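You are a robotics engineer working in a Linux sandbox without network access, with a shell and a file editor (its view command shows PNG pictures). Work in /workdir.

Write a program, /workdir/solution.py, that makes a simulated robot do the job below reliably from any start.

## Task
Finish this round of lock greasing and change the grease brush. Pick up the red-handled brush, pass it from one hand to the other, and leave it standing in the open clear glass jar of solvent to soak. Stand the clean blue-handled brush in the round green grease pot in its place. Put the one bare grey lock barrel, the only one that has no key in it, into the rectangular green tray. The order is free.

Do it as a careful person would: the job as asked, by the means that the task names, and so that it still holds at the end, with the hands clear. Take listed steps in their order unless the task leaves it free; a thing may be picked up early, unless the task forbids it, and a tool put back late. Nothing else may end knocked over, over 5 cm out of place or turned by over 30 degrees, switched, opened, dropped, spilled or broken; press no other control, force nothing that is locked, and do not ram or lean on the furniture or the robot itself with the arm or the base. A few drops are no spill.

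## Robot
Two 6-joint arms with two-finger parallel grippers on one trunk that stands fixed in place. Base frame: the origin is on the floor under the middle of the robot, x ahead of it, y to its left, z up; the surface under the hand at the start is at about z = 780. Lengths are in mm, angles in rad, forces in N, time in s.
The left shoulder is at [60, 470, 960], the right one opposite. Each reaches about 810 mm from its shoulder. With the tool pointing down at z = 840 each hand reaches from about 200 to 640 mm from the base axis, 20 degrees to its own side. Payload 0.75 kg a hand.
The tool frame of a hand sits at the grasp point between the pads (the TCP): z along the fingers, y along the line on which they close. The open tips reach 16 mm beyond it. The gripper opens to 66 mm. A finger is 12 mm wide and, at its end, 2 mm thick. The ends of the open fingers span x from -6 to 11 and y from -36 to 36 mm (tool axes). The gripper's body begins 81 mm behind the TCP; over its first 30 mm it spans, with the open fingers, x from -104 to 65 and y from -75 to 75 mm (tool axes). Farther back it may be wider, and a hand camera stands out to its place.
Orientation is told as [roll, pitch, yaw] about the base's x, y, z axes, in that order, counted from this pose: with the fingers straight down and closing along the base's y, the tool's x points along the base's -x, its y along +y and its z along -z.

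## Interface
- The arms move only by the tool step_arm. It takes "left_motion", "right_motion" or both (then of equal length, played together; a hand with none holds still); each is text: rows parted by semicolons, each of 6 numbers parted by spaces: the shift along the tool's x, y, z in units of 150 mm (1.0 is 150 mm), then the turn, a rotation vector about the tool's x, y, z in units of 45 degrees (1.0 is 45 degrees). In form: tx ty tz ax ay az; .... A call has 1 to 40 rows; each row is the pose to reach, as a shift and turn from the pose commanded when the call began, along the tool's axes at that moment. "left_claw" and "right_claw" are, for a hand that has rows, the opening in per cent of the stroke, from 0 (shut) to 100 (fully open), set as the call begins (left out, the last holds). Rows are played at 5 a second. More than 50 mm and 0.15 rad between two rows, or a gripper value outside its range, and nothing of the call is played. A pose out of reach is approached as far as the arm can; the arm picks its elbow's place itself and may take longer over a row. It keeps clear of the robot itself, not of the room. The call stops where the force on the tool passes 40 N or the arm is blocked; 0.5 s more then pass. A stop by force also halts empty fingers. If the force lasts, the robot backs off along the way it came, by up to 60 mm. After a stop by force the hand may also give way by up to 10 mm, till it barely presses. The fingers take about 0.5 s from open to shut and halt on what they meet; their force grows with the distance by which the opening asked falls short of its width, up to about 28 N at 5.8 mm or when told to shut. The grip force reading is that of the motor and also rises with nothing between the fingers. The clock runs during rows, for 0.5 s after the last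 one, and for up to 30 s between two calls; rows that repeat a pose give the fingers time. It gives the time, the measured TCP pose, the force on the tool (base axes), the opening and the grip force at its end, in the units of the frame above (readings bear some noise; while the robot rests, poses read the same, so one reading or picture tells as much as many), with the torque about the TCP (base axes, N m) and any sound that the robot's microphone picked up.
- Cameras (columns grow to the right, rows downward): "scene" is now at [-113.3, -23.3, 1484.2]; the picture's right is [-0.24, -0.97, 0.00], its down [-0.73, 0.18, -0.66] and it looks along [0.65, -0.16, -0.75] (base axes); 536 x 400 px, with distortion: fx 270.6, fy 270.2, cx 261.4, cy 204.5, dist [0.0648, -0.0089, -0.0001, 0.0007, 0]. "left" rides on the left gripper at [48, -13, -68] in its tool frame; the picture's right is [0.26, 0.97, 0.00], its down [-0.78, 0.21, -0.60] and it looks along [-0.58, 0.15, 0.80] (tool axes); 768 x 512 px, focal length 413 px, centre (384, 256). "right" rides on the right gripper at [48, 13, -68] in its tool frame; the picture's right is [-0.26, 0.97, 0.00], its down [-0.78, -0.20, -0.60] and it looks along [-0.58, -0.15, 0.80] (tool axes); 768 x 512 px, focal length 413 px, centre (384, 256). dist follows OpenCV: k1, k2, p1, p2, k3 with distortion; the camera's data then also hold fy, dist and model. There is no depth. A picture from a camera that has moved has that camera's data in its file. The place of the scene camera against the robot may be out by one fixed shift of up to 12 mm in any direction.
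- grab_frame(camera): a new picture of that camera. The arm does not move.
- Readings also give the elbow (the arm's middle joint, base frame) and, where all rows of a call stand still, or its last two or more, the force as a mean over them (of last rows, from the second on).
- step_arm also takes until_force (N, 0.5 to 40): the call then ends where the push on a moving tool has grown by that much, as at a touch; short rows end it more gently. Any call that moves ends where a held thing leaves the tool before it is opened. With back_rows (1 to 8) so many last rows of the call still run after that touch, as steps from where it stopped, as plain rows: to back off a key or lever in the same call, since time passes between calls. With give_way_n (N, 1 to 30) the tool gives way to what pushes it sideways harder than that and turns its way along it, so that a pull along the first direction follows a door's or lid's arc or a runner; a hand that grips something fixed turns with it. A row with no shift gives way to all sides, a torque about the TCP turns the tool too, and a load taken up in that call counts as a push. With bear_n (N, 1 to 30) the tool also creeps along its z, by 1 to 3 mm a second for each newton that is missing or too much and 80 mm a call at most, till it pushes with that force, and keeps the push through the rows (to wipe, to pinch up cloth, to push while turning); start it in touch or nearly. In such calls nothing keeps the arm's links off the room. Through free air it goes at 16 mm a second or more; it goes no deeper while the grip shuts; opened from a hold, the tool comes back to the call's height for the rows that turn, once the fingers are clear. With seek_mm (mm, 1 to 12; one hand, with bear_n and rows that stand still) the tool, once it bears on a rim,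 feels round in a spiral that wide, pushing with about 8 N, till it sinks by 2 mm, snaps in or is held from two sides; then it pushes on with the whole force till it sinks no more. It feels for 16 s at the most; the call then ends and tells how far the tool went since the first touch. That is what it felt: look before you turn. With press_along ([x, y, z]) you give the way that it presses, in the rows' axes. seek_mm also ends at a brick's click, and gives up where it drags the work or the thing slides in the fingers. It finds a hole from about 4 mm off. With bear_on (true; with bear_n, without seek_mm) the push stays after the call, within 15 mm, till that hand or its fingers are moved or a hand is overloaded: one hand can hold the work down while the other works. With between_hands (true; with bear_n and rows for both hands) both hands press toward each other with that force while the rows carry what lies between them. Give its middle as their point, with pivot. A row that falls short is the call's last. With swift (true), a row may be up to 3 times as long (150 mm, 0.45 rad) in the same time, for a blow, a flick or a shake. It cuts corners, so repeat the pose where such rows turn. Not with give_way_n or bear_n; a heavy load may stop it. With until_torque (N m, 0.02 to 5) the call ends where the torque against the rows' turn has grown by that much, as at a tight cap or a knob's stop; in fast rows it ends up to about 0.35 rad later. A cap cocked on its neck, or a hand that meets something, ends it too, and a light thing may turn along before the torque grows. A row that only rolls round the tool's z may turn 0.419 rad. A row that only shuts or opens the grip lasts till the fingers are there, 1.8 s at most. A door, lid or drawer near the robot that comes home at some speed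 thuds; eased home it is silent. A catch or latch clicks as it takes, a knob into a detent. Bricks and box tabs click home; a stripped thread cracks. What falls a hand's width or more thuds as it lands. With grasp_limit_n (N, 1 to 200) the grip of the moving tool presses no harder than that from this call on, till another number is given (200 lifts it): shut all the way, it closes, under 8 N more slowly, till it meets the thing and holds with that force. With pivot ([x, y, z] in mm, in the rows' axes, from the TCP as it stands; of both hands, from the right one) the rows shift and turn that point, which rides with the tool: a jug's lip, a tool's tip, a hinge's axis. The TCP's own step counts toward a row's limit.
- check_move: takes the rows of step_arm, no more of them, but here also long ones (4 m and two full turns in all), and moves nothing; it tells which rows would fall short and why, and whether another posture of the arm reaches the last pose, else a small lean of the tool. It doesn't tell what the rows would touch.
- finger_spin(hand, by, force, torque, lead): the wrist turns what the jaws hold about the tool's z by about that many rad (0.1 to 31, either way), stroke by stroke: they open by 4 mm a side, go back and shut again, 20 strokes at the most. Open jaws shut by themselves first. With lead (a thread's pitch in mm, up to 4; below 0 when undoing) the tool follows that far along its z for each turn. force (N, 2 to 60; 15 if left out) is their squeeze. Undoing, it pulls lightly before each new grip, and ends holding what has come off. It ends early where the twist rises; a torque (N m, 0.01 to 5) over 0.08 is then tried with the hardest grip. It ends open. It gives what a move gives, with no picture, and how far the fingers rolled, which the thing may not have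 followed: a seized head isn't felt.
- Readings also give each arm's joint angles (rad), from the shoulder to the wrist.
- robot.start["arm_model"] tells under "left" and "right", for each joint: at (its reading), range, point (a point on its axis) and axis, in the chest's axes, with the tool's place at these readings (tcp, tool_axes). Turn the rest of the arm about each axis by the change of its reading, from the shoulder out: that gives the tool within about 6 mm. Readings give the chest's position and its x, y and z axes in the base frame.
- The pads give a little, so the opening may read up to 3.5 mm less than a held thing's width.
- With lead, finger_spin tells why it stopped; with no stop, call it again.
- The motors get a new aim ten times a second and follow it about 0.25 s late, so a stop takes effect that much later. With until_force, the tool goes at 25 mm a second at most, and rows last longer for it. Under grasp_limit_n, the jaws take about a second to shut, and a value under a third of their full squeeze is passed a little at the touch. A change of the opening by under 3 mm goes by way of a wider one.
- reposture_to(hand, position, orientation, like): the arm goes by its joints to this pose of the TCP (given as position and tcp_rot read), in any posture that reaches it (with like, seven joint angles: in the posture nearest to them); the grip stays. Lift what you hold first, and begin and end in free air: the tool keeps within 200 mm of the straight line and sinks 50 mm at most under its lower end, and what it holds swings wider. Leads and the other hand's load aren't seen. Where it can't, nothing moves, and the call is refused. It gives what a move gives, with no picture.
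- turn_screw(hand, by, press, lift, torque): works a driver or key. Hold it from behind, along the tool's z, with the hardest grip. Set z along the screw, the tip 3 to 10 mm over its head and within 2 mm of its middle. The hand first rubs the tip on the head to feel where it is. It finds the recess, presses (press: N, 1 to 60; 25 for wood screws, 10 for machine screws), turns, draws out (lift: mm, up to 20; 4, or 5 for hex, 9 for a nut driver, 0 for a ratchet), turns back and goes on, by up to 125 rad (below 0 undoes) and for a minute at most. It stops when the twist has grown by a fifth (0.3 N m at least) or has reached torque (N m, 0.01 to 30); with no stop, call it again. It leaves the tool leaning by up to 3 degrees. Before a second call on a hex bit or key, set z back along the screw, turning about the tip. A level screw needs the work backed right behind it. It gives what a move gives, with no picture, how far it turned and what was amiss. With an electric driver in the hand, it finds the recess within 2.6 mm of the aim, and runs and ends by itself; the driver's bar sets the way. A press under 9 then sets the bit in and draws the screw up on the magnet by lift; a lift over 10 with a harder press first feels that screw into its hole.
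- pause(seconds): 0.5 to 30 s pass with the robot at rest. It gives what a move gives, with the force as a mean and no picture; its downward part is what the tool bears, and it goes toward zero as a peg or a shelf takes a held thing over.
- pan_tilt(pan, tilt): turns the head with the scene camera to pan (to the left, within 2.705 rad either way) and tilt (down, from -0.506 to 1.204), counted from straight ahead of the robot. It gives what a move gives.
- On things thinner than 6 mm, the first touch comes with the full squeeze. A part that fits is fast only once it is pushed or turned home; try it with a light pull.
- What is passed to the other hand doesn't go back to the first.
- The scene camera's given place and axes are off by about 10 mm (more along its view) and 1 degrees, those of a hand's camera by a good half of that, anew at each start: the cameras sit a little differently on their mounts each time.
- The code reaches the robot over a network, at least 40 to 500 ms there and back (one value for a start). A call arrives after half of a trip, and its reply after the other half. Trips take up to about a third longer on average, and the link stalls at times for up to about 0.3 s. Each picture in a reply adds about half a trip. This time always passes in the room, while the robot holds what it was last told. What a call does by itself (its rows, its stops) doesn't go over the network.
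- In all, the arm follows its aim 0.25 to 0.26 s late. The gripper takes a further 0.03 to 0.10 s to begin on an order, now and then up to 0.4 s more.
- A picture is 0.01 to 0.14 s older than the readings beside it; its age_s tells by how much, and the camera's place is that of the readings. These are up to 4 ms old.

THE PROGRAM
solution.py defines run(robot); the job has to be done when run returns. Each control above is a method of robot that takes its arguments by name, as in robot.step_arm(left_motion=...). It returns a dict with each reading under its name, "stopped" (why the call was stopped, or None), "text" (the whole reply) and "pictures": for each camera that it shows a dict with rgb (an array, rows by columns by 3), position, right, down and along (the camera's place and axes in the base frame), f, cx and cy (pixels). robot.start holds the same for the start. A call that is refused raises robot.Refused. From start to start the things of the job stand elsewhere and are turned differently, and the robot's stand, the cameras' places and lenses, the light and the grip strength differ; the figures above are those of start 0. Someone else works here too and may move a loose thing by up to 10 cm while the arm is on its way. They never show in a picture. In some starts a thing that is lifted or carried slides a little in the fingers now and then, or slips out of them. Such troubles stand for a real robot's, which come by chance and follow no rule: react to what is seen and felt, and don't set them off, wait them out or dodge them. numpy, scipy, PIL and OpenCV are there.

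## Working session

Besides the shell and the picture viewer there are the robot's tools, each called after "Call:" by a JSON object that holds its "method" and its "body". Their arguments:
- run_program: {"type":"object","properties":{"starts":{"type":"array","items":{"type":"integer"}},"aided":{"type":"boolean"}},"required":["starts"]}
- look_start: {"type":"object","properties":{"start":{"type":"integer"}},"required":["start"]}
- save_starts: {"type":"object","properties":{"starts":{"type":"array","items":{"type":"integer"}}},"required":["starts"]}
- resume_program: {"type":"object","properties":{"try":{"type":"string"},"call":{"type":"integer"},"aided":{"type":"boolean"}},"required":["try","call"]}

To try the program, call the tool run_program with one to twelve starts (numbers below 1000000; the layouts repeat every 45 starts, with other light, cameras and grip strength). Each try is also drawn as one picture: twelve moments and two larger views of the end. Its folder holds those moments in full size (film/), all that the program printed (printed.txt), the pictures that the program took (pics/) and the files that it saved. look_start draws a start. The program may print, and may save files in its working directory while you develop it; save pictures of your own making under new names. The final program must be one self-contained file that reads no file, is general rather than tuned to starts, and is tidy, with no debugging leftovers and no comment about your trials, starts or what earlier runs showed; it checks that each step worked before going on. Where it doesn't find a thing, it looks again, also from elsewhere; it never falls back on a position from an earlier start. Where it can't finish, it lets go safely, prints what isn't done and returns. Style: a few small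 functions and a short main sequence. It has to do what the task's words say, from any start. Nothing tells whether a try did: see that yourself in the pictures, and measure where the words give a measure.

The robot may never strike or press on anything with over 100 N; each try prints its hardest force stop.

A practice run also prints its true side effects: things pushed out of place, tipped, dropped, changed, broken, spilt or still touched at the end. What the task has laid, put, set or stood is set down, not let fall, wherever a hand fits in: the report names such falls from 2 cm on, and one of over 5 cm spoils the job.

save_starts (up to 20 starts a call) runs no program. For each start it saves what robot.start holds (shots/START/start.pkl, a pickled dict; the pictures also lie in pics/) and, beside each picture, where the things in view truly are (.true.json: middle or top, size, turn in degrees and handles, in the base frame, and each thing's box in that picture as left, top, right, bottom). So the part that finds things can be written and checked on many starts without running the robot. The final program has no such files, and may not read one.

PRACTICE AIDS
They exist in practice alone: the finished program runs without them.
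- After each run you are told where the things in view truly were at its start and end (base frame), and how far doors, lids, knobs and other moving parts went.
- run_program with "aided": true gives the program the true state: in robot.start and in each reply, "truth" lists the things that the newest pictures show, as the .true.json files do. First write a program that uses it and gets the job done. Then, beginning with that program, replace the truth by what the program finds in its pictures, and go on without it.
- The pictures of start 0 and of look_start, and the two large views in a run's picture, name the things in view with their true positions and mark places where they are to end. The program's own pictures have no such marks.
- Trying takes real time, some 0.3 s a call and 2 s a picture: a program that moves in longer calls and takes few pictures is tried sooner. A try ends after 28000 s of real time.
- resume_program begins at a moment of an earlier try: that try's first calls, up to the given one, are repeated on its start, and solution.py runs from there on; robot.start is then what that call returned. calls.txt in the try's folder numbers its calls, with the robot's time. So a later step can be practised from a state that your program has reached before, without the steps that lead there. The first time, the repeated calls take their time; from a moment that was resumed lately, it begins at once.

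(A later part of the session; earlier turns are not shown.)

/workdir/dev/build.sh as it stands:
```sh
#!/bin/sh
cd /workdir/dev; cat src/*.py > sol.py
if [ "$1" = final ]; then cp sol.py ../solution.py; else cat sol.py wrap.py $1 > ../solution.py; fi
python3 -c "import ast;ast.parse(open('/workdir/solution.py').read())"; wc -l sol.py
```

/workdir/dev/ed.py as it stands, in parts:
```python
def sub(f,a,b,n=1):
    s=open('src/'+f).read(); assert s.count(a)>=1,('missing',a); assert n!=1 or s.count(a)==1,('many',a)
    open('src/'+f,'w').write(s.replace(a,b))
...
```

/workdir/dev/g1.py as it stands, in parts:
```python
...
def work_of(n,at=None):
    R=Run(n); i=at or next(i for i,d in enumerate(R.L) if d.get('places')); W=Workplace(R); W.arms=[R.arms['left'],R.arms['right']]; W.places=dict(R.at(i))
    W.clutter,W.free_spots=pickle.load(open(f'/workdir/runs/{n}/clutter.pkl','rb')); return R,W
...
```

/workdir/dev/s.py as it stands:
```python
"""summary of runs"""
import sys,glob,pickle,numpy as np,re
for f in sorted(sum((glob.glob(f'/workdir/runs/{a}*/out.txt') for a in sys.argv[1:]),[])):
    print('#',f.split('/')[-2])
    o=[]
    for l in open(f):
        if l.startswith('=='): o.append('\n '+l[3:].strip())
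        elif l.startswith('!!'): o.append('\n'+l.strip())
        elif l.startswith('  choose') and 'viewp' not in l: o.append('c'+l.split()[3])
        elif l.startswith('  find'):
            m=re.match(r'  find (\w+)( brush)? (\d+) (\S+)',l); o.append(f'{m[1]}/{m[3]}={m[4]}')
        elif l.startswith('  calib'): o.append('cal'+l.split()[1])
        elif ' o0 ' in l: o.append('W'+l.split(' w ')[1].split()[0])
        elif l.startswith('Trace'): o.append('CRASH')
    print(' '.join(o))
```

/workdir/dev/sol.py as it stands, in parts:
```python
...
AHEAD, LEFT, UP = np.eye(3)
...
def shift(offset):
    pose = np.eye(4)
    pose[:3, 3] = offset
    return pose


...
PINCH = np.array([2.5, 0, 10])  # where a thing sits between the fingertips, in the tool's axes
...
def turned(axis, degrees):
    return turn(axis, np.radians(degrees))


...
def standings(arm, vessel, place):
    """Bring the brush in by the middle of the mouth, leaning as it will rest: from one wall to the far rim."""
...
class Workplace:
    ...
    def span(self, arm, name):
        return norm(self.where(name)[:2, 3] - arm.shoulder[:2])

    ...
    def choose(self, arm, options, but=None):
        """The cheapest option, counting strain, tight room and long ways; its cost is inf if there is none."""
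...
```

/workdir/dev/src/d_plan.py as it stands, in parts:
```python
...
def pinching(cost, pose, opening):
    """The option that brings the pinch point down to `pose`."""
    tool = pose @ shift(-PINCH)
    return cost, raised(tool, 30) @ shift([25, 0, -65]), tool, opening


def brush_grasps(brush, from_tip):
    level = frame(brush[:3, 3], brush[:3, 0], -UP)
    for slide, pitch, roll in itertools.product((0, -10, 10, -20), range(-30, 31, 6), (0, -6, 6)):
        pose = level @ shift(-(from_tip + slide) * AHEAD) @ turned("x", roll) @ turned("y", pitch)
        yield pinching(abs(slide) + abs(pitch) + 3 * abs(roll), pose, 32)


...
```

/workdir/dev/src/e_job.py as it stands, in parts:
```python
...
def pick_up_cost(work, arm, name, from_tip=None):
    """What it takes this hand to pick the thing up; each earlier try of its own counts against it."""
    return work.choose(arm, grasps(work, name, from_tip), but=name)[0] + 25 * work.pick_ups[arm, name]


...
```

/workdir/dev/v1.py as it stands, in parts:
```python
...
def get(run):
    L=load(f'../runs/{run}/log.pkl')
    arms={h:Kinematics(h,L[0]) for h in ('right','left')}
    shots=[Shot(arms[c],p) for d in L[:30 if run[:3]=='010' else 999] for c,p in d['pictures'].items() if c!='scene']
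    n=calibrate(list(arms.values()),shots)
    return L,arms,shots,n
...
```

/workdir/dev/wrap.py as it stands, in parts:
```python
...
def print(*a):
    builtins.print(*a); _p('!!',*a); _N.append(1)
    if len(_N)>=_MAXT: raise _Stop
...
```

```bash
cd /workdir/dev; cat src/e_job.py; cat x2.py wrap.py s.sh
```

```text
# ---------------------------------------------------------------- the workplace

class Workplace:
    """Both arms, and what the pictures have told about the bench."""

    def __init__(self, robot):
        self.robot, self.arms = robot, [Arm(robot, "left"), Arm(robot, "right")]
        self.places, self.free_spots = {}, []
        self.clutter = map_points(np.ones(MAP_SIZE[::-1] // 30), BENCH + 130, 30)  # until it is seen
        self.surveys, self.surveyed, self.calibrated = 0, None, False
        self.passed_to, self.pick_ups, self.done = {}, Counter(), set()

    def other(self, arm):
        return self.arms[arm is self.arms[0]]

    def holder(self, name):
        return next((arm for arm in self.arms if arm.load == name), None)

    def where(self, name):
        arm = self.holder(name)
        if not arm and name not in self.places:
            raise Trouble(f"the {name} is not to be seen")
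        return arm.pose @ arm.hold if arm else self.places[name]

    def span(self, arm, name):
        return norm(self.where(name)[:2, 3] - arm.shoulder[:2])

    def obstacles(self, arm, but=None):
        other = self.other(arm)
        things = [outline(name, self.where(name)) for name in self.places if name not in (but, arm.load)]
        body = [box_points(pose, boxes, 5) for pose, boxes in other.parts(other.joints, other.width)[:3]]
        return np.vstack([self.clutter] + things + body)

    def choose(self, arm, options, but=None):
        """The cheapest option, counting strain, tight room and long ways; its cost is inf if there is none."""
        cloud, best = self.obstacles(arm, but), (np.inf, None, None, None)
        for cost, near, at, opening in sorted(options, key=lambda option: option[0]):
            slack = arm.slack(near, at) if cost < best[0] else 0
            if slack <= 0:
                continue
            q = arm.joints_for(near)
            cost += 2 / (slack + 0.03) + 3 * abs(q - arm.joints).max()
            if cost < best[0]:
                room = min(arm.clearance(arm.joints_for(at), cloud, opening, working=True), arm.clearance(q, cloud), 30)
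                cost += 150 / room - 5 if room > 1 else np.inf
            if cost < best[0]:
                best = cost, near, at, opening
        return best

    def route(self, arm, goal):
        """A path of joint readings to the goal, over the top of whatever is in the way."""
        cloud, start = self.obstacles(arm), arm.read_joints(arm.command)
        enough = min(30, arm.clearance(start, cloud), arm.clearance(goal, cloud)) - 3
        best_room, best_path = -np.inf, None
        for via, lift in itertools.product(([], [arm.home]), (0, 0.12, 0.25, 0.45)):
            stops = [start] + [q - [0, lift, 0, 0, 0, 0] for q in [start, *via, goal]] + [goal]
            path = [q for a, b in zip(stops, stops[1:])
                    for q in np.linspace(a, b, 1 + int(np.ceil(norm((b - a) * [14, 14, 14, 9, 9, 9]))))[1:]] or [goal]
            room = min(arm.clearance(q, cloud) for q in path)
            if room > best_room:
                best_room, best_path = room, path
            if room >= enough:
                break
        if best_room < min(enough, 8):
            raise Trouble(f"the {arm.name} arm has no clear way")
        return best_path

    def travel(self, arm, goal):
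        try:
            arm.follow(self.route(arm, goal))
        except Stopped:
            if not arm.is_stretched:
                raise
            arm.follow(self.route(arm, goal))

    def go(self, arm, options, but=None):
        """Travel to the best option's first pose; give back that pose, its second one and its opening."""
        cost, *option = self.choose(arm, options, but)
        if np.isinf(cost):
            raise Trouble(f"the {arm.name} hand has no reach or room for its next step")
        self.travel(arm, arm.joints_for(option[0]))
        return option

    def close_in(self, arm, options, drift, but=None):
        """As go, but look again on arrival, and follow until things stay where they were seen."""
        self.go(arm, options(), but)
        for _ in range(4):
            steady = drift() < 12
            option = self.go(arm, options(), but)
            if steady:
                return option
        raise Trouble("things keep moving")

    def park(self, *arms):
        for arm in arms or self.arms:
            self.travel(arm, arm.home)

    def survey(self):
        """Look over the whole bench with both hands, each time from a little elsewhere."""
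        aside = apply(turn("z", 2.4 * self.surveys), 30 * AHEAD) * (self.surveys > 0)
        self.surveys, shots = self.surveys + 1, []
        self.park()
        overview = self.overview()
        for arm in self.arms:
            for view in SURVEY:
                if np.isfinite(self.choose(arm, survey_views(arm, view, aside))[0]):
                    self.go(arm, survey_views(arm, view, aside))
                    shots.append(arm.look())
            self.park(arm)
        self.calibrated = self.calibrated or calibrate(self.arms, shots) > 200
        self.take_stock(shots)
        self.surveyed = overview

    def take_stock(self, shots):
        """Find the job's things, the free spots and whatever else stands on the bench."""
        for name in THINGS:
            score, pose = find(shots, name)
            if score > (0.6 if name == "barrel" else 0.55):
                self.places[name] = pose
            elif name not in self.done and not self.holder(name):
                self.places.pop(name, None)
        self.free_spots, self.clutter = find_free_spots(shots), find_clutter(shots)
        for name in set(HEIGHT) & set(self.places):
            local = abs(apply(inv(self.places[name]), self.clutter)[:, :2])
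            self.clutter = self.clutter[np.any(local > RADIUS.get(name, TRAY_HALF) + 15, axis=1)]

    def overview(self):
        return self.robot.grab_frame(camera="scene")["pictures"]["scene"]["rgb"]

    def update(self):
        """Survey the bench unless the head's camera shows it as it was at the last survey."""
        if self.surveyed is None or differ(self.surveyed, self.overview()):
            self.survey()

    def watch(self, arm, target, best_way):
        self.go(arm, viewpoints(arm, target, best_way))
        return arm.look()

    def refind(self, name, shots):
        """Find a thing again in new shots; tell how far off it is. A brush's shift along itself matters less."""
        old, arm = self.where(name), self.holder(name)
        if arm:
            arm.hold = inv(arm.pose) @ find_held_brush(shots, name, old, apply(arm.pose, PINCH))
        else:
            score, pose = find(shots, name, old)
            if score < 0.35 or distance(pose, old) > (150 if score > 0.55 else 20):
                raise Trouble(f"the {name} is not seen where it was")
            self.places[name] = pose
        return norm((inv(old) @ self.where(name))[:3, 3] * [0.3 if name in BRUSHES else 1, 1, 1])


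# ---------------------------------------------------------------- the job

def grasps(work, name, from_tip):
    return brush_grasps(work.where(name), from_tip) if name in BRUSHES else barrel_grasps(work.where(name))


def descend(arm, pose, depths, opening=None):
    arm.glide(raised(pose, 40), opening)
    arm.glide(raised(pose, 18))
    arm.press_down(pose, depths)


def ascend(arm, way_out):
    arm.withdraw(raised(arm.pose, 41), raised(way_out, 15))


def pick_up_cost(work, arm, name, from_tip=None):
    """What it takes this hand to pick the thing up; each earlier try of its own counts against it."""
    return work.choose(arm, grasps(work, name, from_tip), but=name)[0] + 25 * work.pick_ups[arm, name]


def pick_up(work, arm, name, from_tip=None):
    work.pick_ups[arm, name] += 1
    near, at, opening = work.close_in(arm, lambda: grasps(work, name, from_tip),
                                      lambda: work.refind(name, [arm.look()]), but=name)
    try:
        descend(arm, at, (-5, 3, 9), opening)
        if abs(at[2, 1]) > 0.15:  # the lower fingertip holds a canted hand up until it is nearly shut
            arm.set_fingers(opening - 14)
            arm.press_down(at, (0, 4))
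        arm.grip(name, work.where(name), opening)
    finally:
        ascend(arm, near)


def set_down(work, arm, option):
    near, at, opening = option
    try:
        descend(arm, at, (-6, 3, 8) if apply(at, PINCH)[2] < BENCH + 13 else (-6, 0))
        work.places[arm.load] = work.where(arm.load)
        arm.release(opening)
    finally:
        ascend(arm, near)


def lay_on_bench(work, arm):
    """Lay the load on a free spot that the other hand reaches too."""
    shoulders = np.array([each.shoulder[:2] for each in work.arms])
    spots = [(norm(shoulders - spot[:2], axis=1).max() / 4 + abs(spot[0] - 420) / 5, spot) for spot in work.free_spots]
    spots.sort(key=lambda spot: spot[0])
    name = arm.load
    set_down(work, arm, work.go(arm, set_downs(arm, spots[:40], [0])))
    work.refind(name, [work.watch(arm, middle(name, work.where(name)), UP)])


def hand_over(work, giver):
    """Pass the brush to the other hand; the first lets go only once the second has it."""
    taker, name = work.other(giver), giver.load
    work.park(taker)
    work.go(giver, offerings(giver, taker))
    near, at, _ = work.close_in(taker, lambda: takings(giver.pose, giver.hold),
                                lambda: work.refind(name, [taker.look()]), but=name)
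    try:
        taker.glide(backed(at, 40))
        taker.creep(backed(at, 15))
        taker.creep(at)
        taker.grip(name, work.where(name), OPEN)
    except Trouble:
        taker.glide(near)
        raise
    giver.release(OPEN)
    work.passed_to[name] = taker
    giver.withdraw(backed(giver.pose, 13), backed(giver.pose, 90))
    work.park(giver)
    return taker


def stand_in(work, arm, vessel):
    """Stand the held brush in the vessel while the other hand's camera watches."""
    name, watcher = arm.load, work.other(arm)

    def drift(shot=None):
        shot = shot or work.watch(watcher, (work.where(vessel) + 2 * arm.pose)[:3, 3] / 3, arm.pose[:3, 1])
        return max(work.refind(vessel, [shot]), work.refind(name, [shot]))

    def drawn_out(pose, way):
        return pose @ shift(-way * arm.hold[:3, 0])

    near, at, _ = work.close_in(arm, lambda: standings(arm, vessel, work.where(vessel)), drift)
    goal = inv(work.where(vessel)) @ at @ arm.hold
    try:
        arm.glide(raised(near, -30))
        arm.creep(raised(near, -58))
        arm.creep(raised(drawn_out(at, 24), 8))
        if drift(watcher.look()) > 20:
            raise Trouble(f"the {name} is not where it should be in the {vessel}")
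        at = work.where(vessel) @ goal @ inv(arm.hold)
        arm.creep(drawn_out(at, 13))
        arm.press_down(at, (0,))
        work.places[name] = work.where(name)
        arm.release(OPEN)
    finally:
        arm.withdraw(*((near, near) if arm.load else (backed(arm.pose, 40), backed(arm.pose, 90))))
    shots = [watcher.look(), arm.look()]
    work.park(watcher)
    work.refind(name, shots + [work.watch(arm, work.where(vessel)[:3, 3] + 100 * UP, UP)])


def put_in_tray(work, arm):
    """Set the held barrel down in the tray while the other hand's camera watches."""
    def look():
        return [work.watch(work.other(arm), work.where("tray")[:3, 3], UP)]

    option = work.close_in(arm, lambda: tray_options(work, arm), lambda: work.refind("tray", look()))
    set_down(work, arm, option)
    work.park()
    shots = [work.watch(arm, work.where("barrel")[:3, 3], UP)]
    work.refind("tray", shots)
    work.refind("barrel", shots)


def tray_options(work, arm):
    return set_downs(arm, tray_spots(work.where("tray")), (0, 5, 10, 15, 25, 35))


def move_barrel(work, name, vessel):
    """Take the barrel to the tray, by way of the bench's middle if no one hand reaches both."""
    def suits_tray(arm):
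        return work.span(arm, vessel) < max(700, work.span(work.other(arm), vessel) + 10)

    arm = work.holder(name)
    if not arm:
        arm = min(work.arms, key=lambda each: pick_up_cost(work, each, name) - 45 * suits_tray(each))
        pick_up(work, arm, name)
    if suits_tray(arm):
        put_in_tray(work, arm)
    else:
        lay_on_bench(work, arm)


def move_brush(work, name, vessel):
    """Take a brush to its vessel. The red one changes hands on the way, the blue one only if it has to."""
    def must_pass(arm):
        too_far = work.span(arm, vessel) > max(740, work.span(work.other(arm), vessel))
        return name not in work.passed_to and (name == "red brush" or too_far)

    def from_tip(arm):
        return 110 if must_pass(arm) else 155

    def effort(arm):
        last = work.other(arm) if must_pass(arm) else arm
        stretch = max(work.span(last, vessel) - 680, 0)
        detour = 30 * must_pass(arm) + 1000 * (work.passed_to.get(name, arm) is not arm)
        return pick_up_cost(work, arm, name, from_tip(arm)) + stretch + detour

    arm = work.holder(name)
    if not arm:
        arm = min(work.arms, key=effort)
        pick_up(work, arm, name, from_tip(arm))
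    stand_in(work, hand_over(work, arm) if must_pass(arm) else arm, vessel)


def is_inside(work, name, vessel):
    """Whether the thing was last seen resting in the vessel."""
    if work.holder(name) or not {name, vessel} <= set(work.places):
        return False
    point, axis = (inv(work.places[vessel]) @ work.places[name])[:3, [3, 0]].T
    if vessel == "tray":
        return np.all(abs(point[:2]) < TRAY_HALF - 5)
    at_rim = point + axis * (HEIGHT[vessel] - point[2]) / min(axis[2], -0.01)
    return axis[2] < -0.5 and point[2] < 35 and norm(at_rim[:2]) < RADIUS[vessel] + 5


def achieve(work, move, name, vessel):
    """Move a thing into its vessel; after any trouble, look over the bench anew and go on."""
    for _ in range(7):
        try:
            work.update()
            for arm in work.arms:
                if arm.load not in (None, name):
                    lay_on_bench(work, arm)
            if not is_inside(work, name, vessel):
                move(work, name, vessel)
                work.park()
            if is_inside(work, name, vessel):
                work.done.add(name)
                return
        except Trouble as trouble:
            print(f"Looking again: {trouble}.")
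            work.surveyed = None
    let_go(work)


def let_go(work):
    """Lay down whatever is still held, and clear the hands away."""
    for arm in work.arms:
        try:
            if arm.load:
                lay_on_bench(work, arm)
            work.park(arm)
        except Trouble as trouble:
            print(f"Could not clear the {arm.name} hand: {trouble}.")


def run(robot):
    work = Workplace(robot)
    steps = [(move_barrel, "barrel", "tray"), (move_brush, "red brush", "jar"), (move_brush, "blue brush", "pot")]
    for move, name, vessel in steps:
        achieve(work, move, name, vessel)
    for _, name, vessel in steps:
        if not is_inside(work, name, vessel):
            print(f"Not done: the {name} is not in the {vessel}.")

# dev: open the fingers once mid-carry, to exercise the recovery code
_CASE={(341,-83):('barrel','put_in_tray'),(273,-101):('barrel','descend'),(343,-161):('red brush','hand_over'),(380,-209):('red brush','find_held_brush'),
       (318,-249):('red brush','stand_in'),(310,-213):('red brush','viewpoints'),(299,-250):('blue brush','stand_in'),(293,-185):('blue brush','viewpoints')}
_DONE=[]
def _inj(where):
    t=[t for t in _LOG[0]['truth'] if t['name']=='grease brush'][0]['centre']
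    case=min(_CASE,key=lambda c:norm(np.subtract(c,t[:2]))); name,at=_CASE[case]; a=_W[0].holder(name)
    if at==where and a and not _DONE:
        _DONE.append(1); _p('== INJECT',name,where)
        for c in (70,0): a.robot.step_arm(**{a.name+'_motion':';'.join(['0 0 0 0 0 0']*4),a.name+'_claw':c})
for _n in ('put_in_tray','descend','hand_over','find_held_brush','stand_in','viewpoints'):
    _hook(None,_n,before=lambda *a,_n=_n,**k:_inj(_n))
_MAXT=5


# ======================= development logging only
import pickle, time, traceback, builtins
_TN={'red brush':'grease brush','blue brush':'clean brush','jar':'wash jar','pot':'grease pot','tray':'parts tray','barrel':'lock barrel'}
_out=None;_LOG=[];_TR={};_W=[]
np.set_printoptions(precision=1,suppress=True,linewidth=220)
def _p(*a):
    global _out
    if _out is None: _out=open('out.txt','w')
    _out.write(' '.join(str(x) for x in a)+'\n'); _out.flush()
_N=[]
class _Stop(Exception): pass
def print(*a):
    builtins.print(*a); _p('!!',*a); _N.append(1)
    if len(_N)>=_MAXT: raise _Stop
_MAXT=4
def _tp(n):
    t=_TR.get(_TN[n]); return t and (t['centre'],t['yaw'],t['tilt'],t['foot_top_z'])
def _d(P): return None if P is None else f'{P[:3,3]} x{P[:3,0]*10} z{P[:3,2]*10}'
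class _Robot:
    def __init__(s,robot): s.r=robot; s.start=robot.start; s.Refused=robot.Refused; s.rec('start',{},robot.start)
    def rec(s,name,kw,r):
        d={k:v for k,v in r.items() if k!='pictures'}
        d['pictures']={c:{k:(v if k!='rgb' else cv2.imencode('.jpg',v[...,::-1],[1,97,cv2.IMWRITE_JPEG_SAMPLING_FACTOR,cv2.IMWRITE_JPEG_SAMPLING_FACTOR_444])[1]) for k,v in p.items()} for c,p in r.get('pictures',{}).items()}
        d['call']=name; d['kw']=kw
        if _W: d['arms']={a.name:(a.error.copy(),a.load,a.hold,a.joints) for a in _W[0].arms}; d['places']=dict(_W[0].places)
        _LOG.append(d)
        for t in r.get('truth') or []:
            if t['name']!='parts tray' or abs(t['centre'][0]%50-15)>0.5 or t['centre'][1]<300: _TR[t['name']]=t
    def __getattr__(s,name):
        def f(**kw):
            r=getattr(s.r,name)(**kw); s.rec(name,kw,r)
            if name=='grab_frame': _p(len(_LOG)-1,'PIC',kw['camera'])
            return r
        return f
def _hook(owner,name,after=None,before=None):
    g=globals(); f=getattr(owner,name) if owner else g[name]
    def w(*a,**k):
        if before: before(*a,**k)
        r=None;t=time.process_time()
        try: r=f(*a,**k); return r
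        finally:
            _hook.dt=time.process_time()-t
            if after: after(r,*a,**k)
    setattr(owner,name,w) if owner else g.__setitem__(name,w)
def _play(r,a,commands,opening=None,**k):
    d=_LOG[-1];h=a.name
    if 'time_s' not in d: return
    low=min(apply(a.pose,[x,y*a.width/2,16])[2] for x in (-3,8.5) for y in (-1,1))-BENCH
    ex=[l for l in d['text'].split('\n') if not l.startswith(('time_s','left_','right_','chest','head','left joints','right joints','stopped in'))]
    _p(len(_LOG)-1,h[0],f"t{d['time_s']} n{len(commands)}",'' if opening is None else f'o{opening:.0f}',a.pose[:3,3],f'low{low:.1f} lag',a.reading[:3,3]-a.command[:3,3],f'{np.degrees(norm(rotvec(inv(a.command)@a.reading))):.1f}','F',np.array(d[h+'_ft_force']).round(),'w',a.width,'TOUCH' if r else (d['stopped'] or ''),k or '',ex or '',_tp(a.load) if a.load else '')
_hook(Arm,'play',_play)
def _found(r,shots,name,*a,**k):
    if r: _p('  find',name,len(shots),round(r[0],2),None if r[1] is None else (apply(r[1],[-130.5*(name in BRUSHES),0,0]),round(np.degrees(np.arctan2(r[1][1,0],r[1][0,0]))),round(np.degrees(np.arcsin(-r[1][2,0])))),'true',_tp(name),f'{_hook.dt:.1f}s')
_hook(None,'find_brush',_found);_hook(None,'find_shape',_found)
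_hook(None,'calibrate',lambda r,arms,shots:_p('  calibrate',r,*[(np.degrees(a.error[:6]),a.error[6:12],np.degrees(a.error[12:])) for a in arms]))
_hook(Workplace,'__init__',lambda r,w,robot:_W.append(w))
_hook(Workplace,'choose',lambda r,w,a,o,*_,**k:getattr(o,'__name__','')=='survey_views' or r and _p('  choose',a.name,getattr(o,'__name__',''),round(r[0],1),_d(r[2]),r[3],f'{_hook.dt:.1f}s'))
_hook(Workplace,'refind',lambda r,w,n,s:w.holder(n) and _p('  hold',_d(w.holder(n).hold)))
for _n in ('pick_up','hand_over','stand_in','put_in_tray','lay_on_bench'):
    _hook(None,_n,before=lambda w,a,*r,_n=_n:_p('==',_n,a.name,*r))
def _dif(r,a,b):
    ch=cv2.GaussianBlur(np.log((b+30.)/(a+30.)),(0,0),1); m=abs(ch-np.median(ch,axis=(0,1))).max(2)>0.1
    _p('== differ',r,max(k for k in range(1,40,2) if k==1 or opened(m,k).any()))
_hook(None,'differ',_dif)
_run=run
def run(robot):
    try: _run(_Robot(robot))
    except _Stop: pass
    except Exception: _p(traceback.format_exc()); raise
    finally:
        pickle.dump(_LOG,open('log.pkl','wb'))
        if _W: pickle.dump((_W[0].clutter,_W[0].free_spots),open('clutter.pkl','wb'))
cd /workdir/dev; python3 s.py $* | grep -v "^ *$" | cut -c1-170 | awk '/^#/{printf "\n"} {printf "%s;", $0}' | sed 's/pick_up/PU/g;s/hand_over/HO/g;s/stand_in/SI/g;s/put_in_tray/PT/g;s/ brush//g;s/right/R/g;s/left/L/g;s/[a-z]*\/[0-9]*=0//g;s/\(c-\?[0-9]*\)\.[0-9]/\1/g'; echo
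grep -l "heard" $(for a in $*; do ls /workdir/runs/$a*/out.txt; done)
```

```bash
cd /workdir/runs; ls | tail -20; grep -v "^[0-9]* [lr] t" 022_start9/out.txt | grep -v PIC | cut -c1-200 | sed -n 1,110p
```

```text
020_start39
020_start40
020_start41
020_start42
020_start43
020_start44
021_start23
021_start32
021_start36
021_start40
021_start41
021_start44
022_start0
022_start10
022_start11
022_start16
022_start3
022_start6
022_start8
022_start9
  calibrate 1442 (array([ 0.7,  0.1,  0. , -0.4, -0.2, -1.5]), array([-0.6,  1.4,  1.5, -4.1,  0.5, -0.8]), array([ 0.1, -0.1, -0. ])) (array([-0.8,  0. ,  0.1,  1.6,  2.3, -2.2]), array([ 0.6, -1.4, 
  find red brush 12 0.92 (array([ 311.4, -247.9,  784.7]), -96, 0) true ([318.0, -249.0, 784.0], -95.0, 0, [780.0, 788.0]) 0.5s
  find blue brush 12 0.85 (array([ 430.7, -163.8,  784.4]), 98, 0) true ([437.0, -163.0, 784.0], 99.0, 0, [780.0, 788.0]) 0.5s
  find jar 12 0.84 (array([636.,  85., 780.]), 0, 0) true ([639.0, 88.0, 821.0], 156.0, 0, [780.0, 863.0]) 0.4s
  find pot 12 0.92 (array([ 545., -352.,  780.]), 0, 0) true ([551.0, -347.0, 814.0], -65.0, 0, [780.0, 848.0]) 0.4s
  find tray 12 0.93 (array([606., -76., 780.]), 20, 0) true ([610.0, -73.0, 797.0], 22.0, 0, [780.0, 815.0]) 1.1s
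  find barrel 12 0.77 (array([ 562., -190.,  786.]), 110, 0) true ([566.0, -186.0, 786.0], 112.0, 88, [779.0, 794.0]) 2.9s
  choose left barrel_grasps inf None None 0.3s
  choose right barrel_grasps 15.7 [ 561.1 -187.7  796. ] x[ 3.4 -9.4 -0. ] z[ -0.   0. -10.] 36 0.1s
== pick_up right barrel
  choose right barrel_grasps 15.7 [ 561.1 -187.7  796. ] x[ 3.4 -9.4 -0. ] z[ -0.   0. -10.] 36 0.1s
  find barrel 1 0.85 (array([ 560., -186.,  786.]), 115, 0) true ([566.0, -186.0, 786.0], 112.0, 88, [779.0, 794.0]) 0.7s
  choose right barrel_grasps 14.2 [ 558.9 -183.7  796. ] x[ 4.2 -9.1 -0. ] z[ -0.   0. -10.] 36 0.1s
== put_in_tray right
  choose right set_downs 47.7 [601.1 -76.4 800.1] x[ 5.9 -8.1 -0. ] z[ 3.4  2.5 -9.1] 18.4 1.2s
  choose left viewpoints -33.7 [455.4  89.  991. ] x[-4.9  8.5 -1.7] z[ 0.9 -1.5 -9.8] 66 0.0s
  find tray 1 0.96 (array([604., -76., 780.]), 20, 0) true ([610.0, -73.0, 797.0], 22.0, 0, [780.0, 815.0]) 0.3s
  choose right set_downs 45.1 [599.1 -76.5 800.1] x[ 5.9 -8.1 -0. ] z[ 3.4  2.5 -9.1] 18.2 1.2s
  choose right viewpoints -40.7 [ 445.7 -166.3 1037.9] x[-7.1 -7.1 -0. ] z[  0.   0. -10.] 66 0.0s
  find tray 1 0.96 (array([608., -76., 780.]), 20, 0) true ([609.0, -74.0, 797.0], 22.0, 0, [780.0, 815.0]) 0.3s
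  find barrel 1 0.93 (array([612., -76., 786.]), 135, 0) true ([612.0, -75.0, 790.0], 128.0, 88, [783.0, 798.0]) 0.7s
== differ False 7
  choose left brush_grasps inf None None 0.0s
  choose right brush_grasps 9.2 [ 309.6 -265.8  794.7] x[ -1. -10.   0.] z[ -0.  -0. -10.] 32 0.0s
== pick_up right red brush 110
  choose right brush_grasps 9.2 [ 309.6 -265.8  794.7] x[ -1. -10.   0.] z[ -0.  -0. -10.] 32 0.0s
  find red brush 1 0.8 (array([ 311.7, -245.7,  784. ]), -96, 0) true ([318.0, -249.0, 784.0], -95.0, 0, [780.0, 788.0]) 0.0s
  choose right brush_grasps 5.8 [ 309.9 -263.6  794. ] x[ -1. -10.   0.] z[  0.   0. -10.] 32 0.0s
== hand_over right
  choose right offerings 8.4 [400. -60. 930.] x[-10.   0.   0.] z[ 0.   8.7 -5. ] 66 0.2s
  choose left takings 1.4 [447.5 -47.1 926.9] x[-10.   -0.1  -0. ] z[ 0.1 -8.7 -4.9] 66 0.0s
  hold [113.3   0.   12.1] x[10.  0.  0.] z[-0.  0. 10.]
  choose left takings -1.9 [447.5 -47.8 927.2] x[-10.   -0.   -0.1] z[ 0.1 -8.7 -4.9] 66 0.0s
== INJECT red brush stand_in
== stand_in left jar
  choose left standings -10.1 [686.6 107.7 925.8] x[-4.8 -1.8 -8.6] z[ 5.4 -8.3 -1.3] 66 0.0s
!! Looking again: the red brush slipped out of the left hand.
  find red brush 12 0.94 (array([450.4, -65.1, 804.9]), 174, 9) true ([454.0, -64.0, 805.0], 175.0, 98, [778.0, 832.0]) 1.0s
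  find blue brush 12 0.85 (array([ 430.4, -164.1,  784.1]), 98, 0) true ([437.0, -163.0, 784.0], 99.0, 0, [780.0, 788.0]) 0.5s
  find jar 12 0.82 (array([636.,  85., 780.]), 0, 0) true ([639.0, 88.0, 821.0], 156.0, 0, [780.0, 863.0]) 0.4s
  find pot 12 0.92 (array([ 545., -351.,  780.]), 0, 0) true ([551.0, -347.0, 814.0], -65.0, 0, [780.0, 848.0]) 0.4s
  find tray 12 0.9 (array([604., -78., 780.]), 20, 0) true ([609.0, -74.0, 797.0], 22.0, 0, [780.0, 815.0]) 1.2s
  find barrel 12 0.73 (array([612., -80., 786.]), 135, 0) true ([612.0, -75.0, 790.0], 128.0, 88, [783.0, 798.0]) 2.8s
  choose left brush_grasps 65.3 [470.2 -66.1 818.1] x[-7.8  0.3 -6.3] z[ 6.2 -1.5 -7.7] 32 0.0s
  choose right brush_grasps 9.6 [475.3 -67.6 819.1] x[-9.8  1.  -1.6] z[ 1.6 -0.2 -9.9] 32 0.0s
== pick_up left red brush 155
  choose left brush_grasps 65.3 [470.2 -66.1 818.1] x[-7.8  0.3 -6.3] z[ 6.2 -1.5 -7.7] 32 0.0s
  find red brush 1 0.42 (array([450.3, -64.7, 804.9]), 174, 9) true ([454.0, -64.0, 805.0], 175.0, 98, [778.0, 832.0]) 0.0s
  choose left brush_grasps 61.0 [470.2 -65.8 818.1] x[-7.8  0.3 -6.3] z[ 6.2 -1.6 -7.7] 32 0.0s
== stand_in left jar
  choose left standings inf None None 0.1s
!! Looking again: the left hand has no reach or room for its next step.
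  find red brush 12 0.19 (array([647.3, 329.9, 805.1]), 12, 14) true ([235.0, 404.0, 1111.0], 178.0, 128, [1042.0, 1181.0]) 0.3s
  find blue brush 12 0.89 (array([ 430.7, -164.3,  783.9]), 98, 0) true ([437.0, -163.0, 784.0], 99.0, 0, [780.0, 788.0]) 0.4s
  find jar 12 0.8 (array([636.,  85., 780.]), 0, 0) true ([639.0, 88.0, 821.0], 156.0, 0, [780.0, 863.0]) 0.4s
  find pot 12 0.96 (array([ 545., -351.,  780.]), 0, 0) true ([551.0, -347.0, 814.0], -65.0, 0, [780.0, 848.0]) 0.4s
  find tray 12 0.83 (array([604., -76., 780.]), 20, 0) true ([609.0, -74.0, 797.0], 22.0, 0, [780.0, 815.0]) 1.0s
  find barrel 12 0.48 (array([612., -78., 786.]), 135, 0) true ([612.0, -75.0, 790.0], 128.0, 88, [783.0, 798.0]) 2.9s
== stand_in left jar
  choose left standings inf None None 0.1s
!! Looking again: the left hand has no reach or room for its next step.
  find red brush 12 0 None true ([234.0, 403.0, 1112.0], 178.0, 128, [1044.0, 1181.0]) 0.2s
  find blue brush 12 0.88 (array([ 430.9, -164.6,  783.7]), 98, 0) true ([437.0, -163.0, 784.0], 99.0, 0, [780.0, 788.0]) 0.5s
  find jar 12 0.79 (array([636.,  85., 780.]), 0, 0) true ([639.0, 88.0, 821.0], 156.0, 0, [780.0, 863.0]) 0.5s
  find pot 12 0.95 (array([ 545., -352.,  780.]), 0, 0) true ([551.0, -347.0, 814.0], -65.0, 0, [780.0, 848.0]) 0.5s
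  find tray 12 0.94 (array([604., -76., 780.]), 20, 0) true ([609.0, -74.0, 797.0], 22.0, 0, [780.0, 815.0]) 1.2s
  find barrel 12 0.82 (array([612., -78., 786.]), 135, 0) true ([612.0, -75.0, 790.0], 128.0, 88, [783.0, 798.0]) 2.9s
== stand_in left jar
  choose left standings inf None None 0.1s
!! Looking again: the left hand has no reach or room for its next step.
  find red brush 12 0.08 (array([624.2, 305.6, 822.1]), 12, 16) true ([234.0, 403.0, 1111.0], 178.0, 129, [1044.0, 1178.0]) 0.2s
  find blue brush 12 0.88 (array([ 430.9, -164.5,  783.8]), 98, 0) true ([437.0, -163.0, 784.0], 99.0, 0, [780.0, 788.0]) 0.5s
  find jar 12 0.8 (array([636.,  85., 780.]), 0, 0) true ([639.0, 88.0, 821.0], 156.0, 0, [780.0, 863.0]) 0.5s
  find pot 12 0.95 (array([ 545., -351.,  780.]), 0, 0) true ([551.0, -347.0, 814.0], -65.0, 0, [780.0, 848.0]) 0.4s
  find tray 12 0.88 (array([606., -76., 780.]), 20, 0) true ([609.0, -74.0, 797.0], 22.0, 0, [780.0, 815.0]) 1.1s
  find barrel 12 0.84 (array([612., -78., 786.]), 135, 0) true ([612.0, -75.0, 790.0], 128.0, 88, [783.0, 798.0]) 2.9s
== stand_in left jar
  choose left standings inf None None 0.1s
!! Looking again: the left hand has no reach or room for its next step.
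```

```bash
cd /workdir/runs; grep -v "^[0-9]* [lr] t" 022_start3/out.txt | grep -v PIC | grep -E "==|!!|barrel" | cut -c1-200 | sed -n 1,60p; ls 022_start3 022_start3/film
```

```text
  find barrel 12 0.85 (array([ 566., -142.,  786.]), 110, 0) true ([566.0, -136.0, 786.0], 112.0, 88, [779.0, 794.0]) 2.8s
  choose left barrel_grasps inf None None 0.3s
  choose right barrel_grasps 21.5 [ 564.3 -139.9  796. ] x[ 3.4 -9.4 -0. ] z[  0.8   0.3 -10. ] 36 0.1s
== pick_up right barrel
  choose right barrel_grasps 21.5 [ 564.3 -139.9  796. ] x[ 3.4 -9.4 -0. ] z[  0.8   0.3 -10. ] 36 0.1s
  find barrel 1 0.85 (array([ 564., -138.,  786.]), 110, 0) true ([566.0, -136.0, 786.0], 112.0, 88, [779.0, 794.0]) 0.7s
  choose right barrel_grasps 16.7 [ 562.3 -135.9  796. ] x[ 3.4 -9.4 -0. ] z[  0.8   0.3 -10. ] 36 0.1s
== put_in_tray right
== INJECT barrel descend
!! Looking again: the barrel slipped out of the right hand.
  find barrel 12 0.46 (array([594., -34., 786.]), 45, 0) true ([588.0, -37.0, 800.0], -104.0, 180, [784.0, 817.0]) 2.8s
!! Looking again: the barrel is not to be seen.
  find barrel 12 0.53 (array([ 658., -494.,  786.]), 155, 0) true ([588.0, -37.0, 800.0], -104.0, 180, [784.0, 817.0]) 2.8s
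!! Looking again: the barrel is not to be seen.
  find barrel 12 0.52 (array([592., -36., 786.]), 45, 0) true ([588.0, -37.0, 800.0], -104.0, 180, [784.0, 817.0]) 3.0s
!! Looking again: the barrel is not to be seen.
  find barrel 12 0.51 (array([ 658., -494.,  786.]), 160, 0) true ([588.0, -37.0, 800.0], -104.0, 180, [784.0, 817.0]) 2.9s
!! Looking again: the barrel is not to be seen.
022_start3:
calls.txt
clutter.pkl
film
film.png
log.pkl
out.txt
pics
printed.txt
solution.py

022_start3/film:
00_0s.png
01_24s.png
02_48s.png
03_79s.png
04_111s.png
05_143s.png
06_171s.png
07_220s.png
08_270s.png
09_327s.png
10_384s.png
11_456s.png
```

```bash
cd /workdir/dev; cat g1.py; echo ----; cat g3.py; echo ----; cat ed.py; echo; cat s.py | head -50
```

```text
from rl import *
def work_of(n,at=None):
    R=Run(n); i=at or next(i for i,d in enumerate(R.L) if d.get('places')); W=Workplace(R); W.arms=[R.arms['left'],R.arms['right']]; W.places=dict(R.at(i))
    W.clutter,W.free_spots=pickle.load(open(f'/workdir/runs/{n}/clutter.pkl','rb')); return R,W
if __name__=='__main__':
    R,W=work_of('020_start40'); print({k:v[:3,3] for k,v in W.places.items()}, np.degrees(W.arms[1].error[:6]))
    arm=W.arms[1]; cloud=W.obstacles(arm,'barrel'); B=W.places['barrel']; res=[]
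    for spin,obl,pitch,roll in itertools.product(range(0,360,90),(0,-10,10,-20,20,-30,30,-40,40),range(-55,56,5),(0,-5,5,-10,10,-15,15,-20,20)):
        ends=spin%180>0
        if ends and (abs(obl)>10 or abs(roll)>10): continue
        _,near,at,o=pinching(0,B@turned('z',spin+obl)@DOWN@turned('x',roll)@turned('y',pitch),46 if ends else 28+abs(obl)/4)
        s=arm.slack(near,at)
        if s>0:
            q=arm.joints_for(at); res.append((round(arm.clearance(q,cloud,o,True),1),round(arm.clearance(arm.joints_for(near),cloud),1),spin,obl,pitch,roll,round(s,2),[round(box_gap(p,b,cloud)) for p,b in arm.parts(q,o,True)]))
    for r in sorted(res,reverse=True)[:25]: print(*r)
    print(len(res))
    ims=[]
    for i in R.pics[:12]:
        sh=R.shot(i); p=apply(inv(sh.camera),B[:3,3])@sh.lens.T; u,v=p[:2]/p[2]
        if sh.sample('seen',B[None,:3,3])[0]: ims.append(sh.rgb[...,::-1])
    mont(ims[:4],'/workdir/pics/m1.png',2,0.8,['']*4)
----
from g1 import *
runs={}
for f in sorted(glob.glob('/workdir/runs/0[12]*/clutter.pkl')):
    n=f.split('/')[-2]
    if '021'>n>='015': runs[int(n.split('start')[1])%45]=n
rng=np.random.default_rng(int(sys.argv[1])); cnt=Counter(); bad={}
for k in sorted(runs):
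    R,W=work_of(runs[k]); P0=dict(W.places); L,Rr=W.arms
    for a in W.arms: a.joints=a.home
    for name in THINGS:
      for rep in range(1 if name=='tray' else 3):
        for _ in range(20):
            W.places=dict(P0); an=rng.uniform(0,6.3); W.places[name]=shift(rng.uniform(55,100)*np.array([np.cos(an),np.sin(an),0]))@P0[name]
            oth=np.vstack([W.clutter]+[outline(n,p) for n,p in P0.items() if n!=name])
            if norm(outline(name,W.places[name])[::3,None,:2]-oth[:,:2],axis=2).min()>25: break
        else: continue
        if name=='barrel': c=min(pick_up_cost(W,a,'barrel') for a in W.arms)
        elif name in BRUSHES: c=min(pick_up_cost(W,a,name,110 if name[0]=='r' or a is L else 155) for a in W.arms)
        elif name=='tray':
            a=min(W.arms,key=lambda a:W.span(a,name)); a.load,a.hold,a.width='barrel',shift(PINCH),12.4
            c=W.choose(a,tray_options(W,a))[0]; a.load=None;a.width=66
        else:
            a,n=(L,'red brush') if name=='jar' else (Rr,'blue brush')
            a.load,a.hold=n,shift([160,0,8]); c=W.choose(a,standings(a,name,W.places[name]))[0]; a.load=None
        cnt[name]+=1
        if np.isinf(c): bad.setdefault(name,[]).append((k,*map(int,middle(name,W.places[name])[:2]),int(min(W.span(a,name) for a in W.arms))))
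print(cnt,bad)
----
def sub(f,a,b,n=1):
    s=open('src/'+f).read(); assert s.count(a)>=1,('missing',a); assert n!=1 or s.count(a)==1,('many',a)
    open('src/'+f,'w').write(s.replace(a,b))
def cut(f,a,b,new):
    s=open('src/'+f).read(); i=s.index(a); j=s.index(b,i+1) if b else len(s)
    open('src/'+f,'w').write(s[:i]+new+s[j:])

"""summary of runs"""
import sys,glob,pickle,numpy as np,re
for f in sorted(sum((glob.glob(f'/workdir/runs/{a}*/out.txt') for a in sys.argv[1:]),[])):
    print('#',f.split('/')[-2])
    o=[]
    for l in open(f):
        if l.startswith('=='): o.append('\n '+l[3:].strip())
        elif l.startswith('!!'): o.append('\n'+l.strip())
        elif l.startswith('  choose') and 'viewp' not in l: o.append('c'+l.split()[3])
        elif l.startswith('  find'):
            m=re.match(r'  find (\w+)( brush)? (\d+) (\S+)',l); o.append(f'{m[1]}/{m[3]}={m[4]}')
        elif l.startswith('  calib'): o.append('cal'+l.split()[1])
        elif ' o0 ' in l: o.append('W'+l.split(' w ')[1].split()[0])
        elif l.startswith('Trace'): o.append('CRASH')
    print(' '.join(o))
```

```bash
cd /workdir/dev; ./build.sh final; cat > g4.py <<'E'
from g1 import *
import time
runs={}
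for f in sorted(glob.glob('/workdir/runs/0[12]*/clutter.pkl')):
    n=f.split('/')[-2]
    if '021'>n>='015': runs[int(n.split('start')[1])%45]=n
for k in sorted(runs)[::4]:
    R,W=work_of(runs[k]); L,Rr=W.arms
    for a in W.arms: a.joints=a.home
    for a,n,v in ((L,'red brush','jar'),(Rr,'blue brush','pot')):
        o=[]
        for pitch in range(-30,31,6):
            a.load,a.hold=n,shift(PINCH)@turned('y',-pitch)@shift(155*AHEAD); a.width=5
            o.append(W.choose(a,standings(a,v,W.places[v]))[0]); a.load=None;a.width=66
        print(k,v,int(W.span(a,v)),np.round(o))
E
python3 g4.py
```

```text
1091 sol.py
0 jar 536 [ inf  28.  -8. -15. -18. -18. -18. -18. -20. -21. -22.]
0 pot 545 [-11. -15. -16. -19. -22. -23. -24. -25. -25. -23. -21.]
4 jar 470 [ inf  26. -11. -18. -21. -22. -22. -22. -22. -23. -23.]
4 pot 498 [-10. -15. -16. -19. -22. -23. -24. -25. -26. -27. -26.]
8 jar 625 [ inf  33.  -3. -12. -18. -21. -20. -20. -17. -17. -14.]
8 pot 477 [-12. -19. -20. -21. -20. -21. -22. -23. -24. -26. -27.]
12 jar 432 [ inf  31.  -8. -18. -23. -24. -23. -23. -24. -25. -26.]
12 pot 592 [ -9. -13. -15. -18. -21. -22. -22. -22. -21. -19. -17.]
16 jar 595 [ inf  30.  -5. -12. -17. -20. -21. -21. -22. -20. -18.]
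16 pot 531 [-11. -16. -19. -22. -24. -25. -26. -27. -27. -23. -19.]
20 jar 442 [ inf  28. -11. -20. -22. -23. -22. -22. -23. -25. -26.]
20 pot 545 [ -9. -13. -16. -20. -23. -24. -25. -25. -25. -22. -19.]
24 jar 390 [ inf  30. -10. -20. -23. -24. -23. -22. -23. -24. -27.]
24 pot 537 [-11. -16. -17. -19. -22. -23. -24. -25. -25. -24. -22.]
28 jar 487 [ inf  26. -11. -18. -21. -21. -21. -21. -22. -23. -24.]
28 pot 482 [-11. -16. -17. -18. -21. -22. -23. -24. -25. -27. -27.]
32 jar 536 [ inf  28.  -8. -15. -18. -18. -18. -19. -20. -22. -23.]
32 pot 541 [-11. -13. -15. -19. -22. -23. -24. -25. -26. -23. -21.]
36 jar 447 [ inf  26. -11. -18. -22. -22. -22. -22. -23. -23. -24.]
36 pot 538 [-11. -14. -15. -19. -22. -23. -24. -25. -25. -23. -21.]
40 jar 443 [ inf  28. -10. -18. -20. -21. -20. -20. -21. -23. -26.]
40 pot 611 [ -7. -12. -15. -19. -22. -21. -20. -19. -17. -15. -14.]
44 jar 464 [ inf  25. -11. -19. -22. -22. -22. -22. -23. -23. -24.]
44 pot 485 [-11. -19. -20. -21. -21. -22. -23. -24. -25. -27. -27.]
```

```bash
cd /workdir/dev; cat > g5.py <<'E'
from g1 import *
runs={}
for f in sorted(glob.glob('/workdir/runs/0[12]*/clutter.pkl')):
    n=f.split('/')[-2]
    if '021'>n>='015': runs[int(n.split('start')[1])%45]=n
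for k in sorted(runs):
    R,W=work_of(runs[k]); L,Rr=W.arms
    for a in W.arms: a.joints=a.home
    print(k,[np.round(pick_up_cost(W,a,n,f)) for n,f in (('red brush',110),('blue brush',155)) for a in W.arms])
R,W=work_of('022_start9'); i=next(i for i,d in enumerate(R.L) if 'places' in d and 'red brush' in d['places'] and d['places']['red brush'][0,0]<-0.9); R,W=work_of('022_start9',i)
print([pick_up_cost(W,a,'red brush',155) for a in W.arms])
E
python3 g5.py | sed 's/np.float64//g' > /tmp/a.txt
cat > /tmp/e.py <<'E'
from ed import *
sub('d_plan.py','range(-30, 31, 6), (0, -6, 6)):','range(-18, 37, 6), range(-24, 25, 6)):')
sub('d_plan.py','abs(slide) + abs(pitch) + 3 * abs(roll)','abs(slide) + abs(pitch) + roll**2 / 2')
sub('e_job.py','return name not in work.passed_to and (name','return work.passed_to.get(name) is not arm and (name')
E
PYTHONPATH=. python3 /tmp/e.py; ./build.sh final; python3 g5.py | sed 's/np.float64//g' > /tmp/b.txt; paste /tmp/a.txt /tmp/b.txt | tr -d '()'
```

```text
1091 sol.py
0 [20.0, 9.0, inf, 9.0]	0 [20.0, 9.0, inf, 9.0]
1 [69.0, 14.0, inf, 9.0]	1 [124.0, 14.0, inf, 9.0]
2 [inf, 9.0, 53.0, 7.0]	2 [inf, 9.0, 53.0, 7.0]
3 [33.0, 7.0, inf, 9.0]	3 [33.0, 7.0, inf, 9.0]
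4 [inf, 18.0, 107.0, 15.0]	4 [342.0, 18.0, 107.0, 15.0]
5 [16.0, 11.0, 12.0, inf]	5 [16.0, 11.0, 12.0, 271.0]
6 [inf, 7.0, inf, 8.0]	6 [108.0, 7.0, inf, 8.0]
7 [16.0, 25.0, inf, 9.0]	7 [16.0, 25.0, inf, 9.0]
8 [inf, 37.0, inf, 11.0]	8 [inf, 37.0, inf, 11.0]
9 [inf, 9.0, inf, 9.0]	9 [inf, 9.0, inf, 9.0]
10 [109.0, 11.0, inf, 10.0]	10 [inf, 11.0, inf, 10.0]
11 [inf, 12.0, inf, 8.0]	11 [inf, 12.0, 123.0, 8.0]
12 [24.0, 12.0, 69.0, 13.0]	12 [24.0, 12.0, 66.0, 13.0]
13 [37.0, 10.0, 20.0, 61.0]	13 [44.0, 10.0, 20.0, 67.0]
14 [inf, 7.0, 124.0, 13.0]	14 [401.0, 7.0, 380.0, 13.0]
15 [30.0, 11.0, inf, 9.0]	15 [30.0, 11.0, inf, 9.0]
16 [109.0, 8.0, 58.0, 13.0]	16 [75.0, 8.0, 58.0, 13.0]
17 [inf, 8.0, inf, 10.0]	17 [111.0, 8.0, inf, 10.0]
18 [inf, 9.0, 34.0, 7.0]	18 [164.0, 9.0, 34.0, 7.0]
19 [35.0, 7.0, inf, 8.0]	19 [35.0, 7.0, inf, 8.0]
20 [inf, 10.0, 53.0, 9.0]	20 [inf, 10.0, 53.0, 9.0]
21 [26.0, 10.0, inf, 11.0]	21 [26.0, 10.0, inf, 11.0]
22 [70.0, 7.0, inf, 12.0]	22 [70.0, 7.0, inf, 12.0]
23 [36.0, 8.0, inf, 9.0]	23 [37.0, 8.0, inf, 9.0]
24 [38.0, 8.0, 52.0, 41.0]	24 [45.0, 8.0, 52.0, 53.0]
25 [inf, 13.0, inf, 9.0]	25 [inf, 13.0, inf, 9.0]
26 [30.0, 6.0, 125.0, 9.0]	26 [30.0, 6.0, 86.0, 9.0]
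27 [inf, 13.0, inf, 9.0]	27 [inf, 13.0, inf, 9.0]
28 [inf, 8.0, 31.0, 10.0]	28 [inf, 8.0, 31.0, 10.0]
29 [69.0, 9.0, 89.0, 8.0]	29 [inf, 9.0, 89.0, 8.0]
30 [43.0, 65.0, inf, 10.0]	30 [43.0, 65.0, inf, 10.0]
31 [inf, 10.0, 67.0, 12.0]	31 [inf, 10.0, 64.0, 12.0]
32 [57.0, 10.0, inf, 7.0]	32 [130.0, 10.0, 112.0, 7.0]
33 [31.0, 10.0, inf, 9.0]	33 [31.0, 10.0, 446.0, 9.0]
34 [41.0, 7.0, 54.0, 8.0]	34 [41.0, 7.0, 54.0, 8.0]
35 [inf, 8.0, inf, 11.0]	35 [inf, 8.0, inf, 11.0]
36 [63.0, 7.0, inf, 9.0]	36 [61.0, 7.0, 158.0, 9.0]
37 [55.0, 6.0, inf, 12.0]	37 [55.0, 6.0, inf, 12.0]
38 [8.0, 33.0, 16.0, inf]	38 [8.0, 33.0, 16.0, inf]
39 [38.0, 9.0, 61.0, 8.0]	39 [46.0, 9.0, 61.0, 8.0]
40 [20.0, 15.0, inf, 13.0]	40 [20.0, 15.0, inf, 13.0]
41 [59.0, 11.0, inf, 9.0]	41 [59.0, 11.0, inf, 9.0]
42 [inf, 10.0, inf, 8.0]	42 [inf, 10.0, inf, 8.0]
43 [42.0, 7.0, inf, 6.0]	43 [42.0, 7.0, inf, 6.0]
44 [34.0, 15.0, inf, 12.0]	44 [34.0, 15.0, inf, 12.0]
[65.25382572657423, 9.605250068262244]	[76.50781661120037, 9.605250068262244]
```

```bash
cd /workdir/dev; cat > /tmp/e.py <<'E'
from ed import *
sub('d_plan.py','range(-18, 37, 6), range(-24, 25, 6)):','range(-30, 37, 6), range(-24, 25, 6)):')
sub('d_plan.py','''        yield pinching(abs(slide) + abs(pitch) + roll**2 / 2, pose, 32)''',
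'''        awkward = 6 * max(-18 - pitch, 0)  # fingers that point away from the bristles can hardly stand the brush up
        yield pinching(abs(slide) + abs(pitch) + roll**2 / 2 + awkward, pose, 32)''')
E
PYTHONPATH=. python3 /tmp/e.py; ./build.sh x2.py; python3 g5.py | tail -1
```

```text
1092 sol.py
[np.float64(76.50781661120037), np.float64(9.605250068262244)]
```

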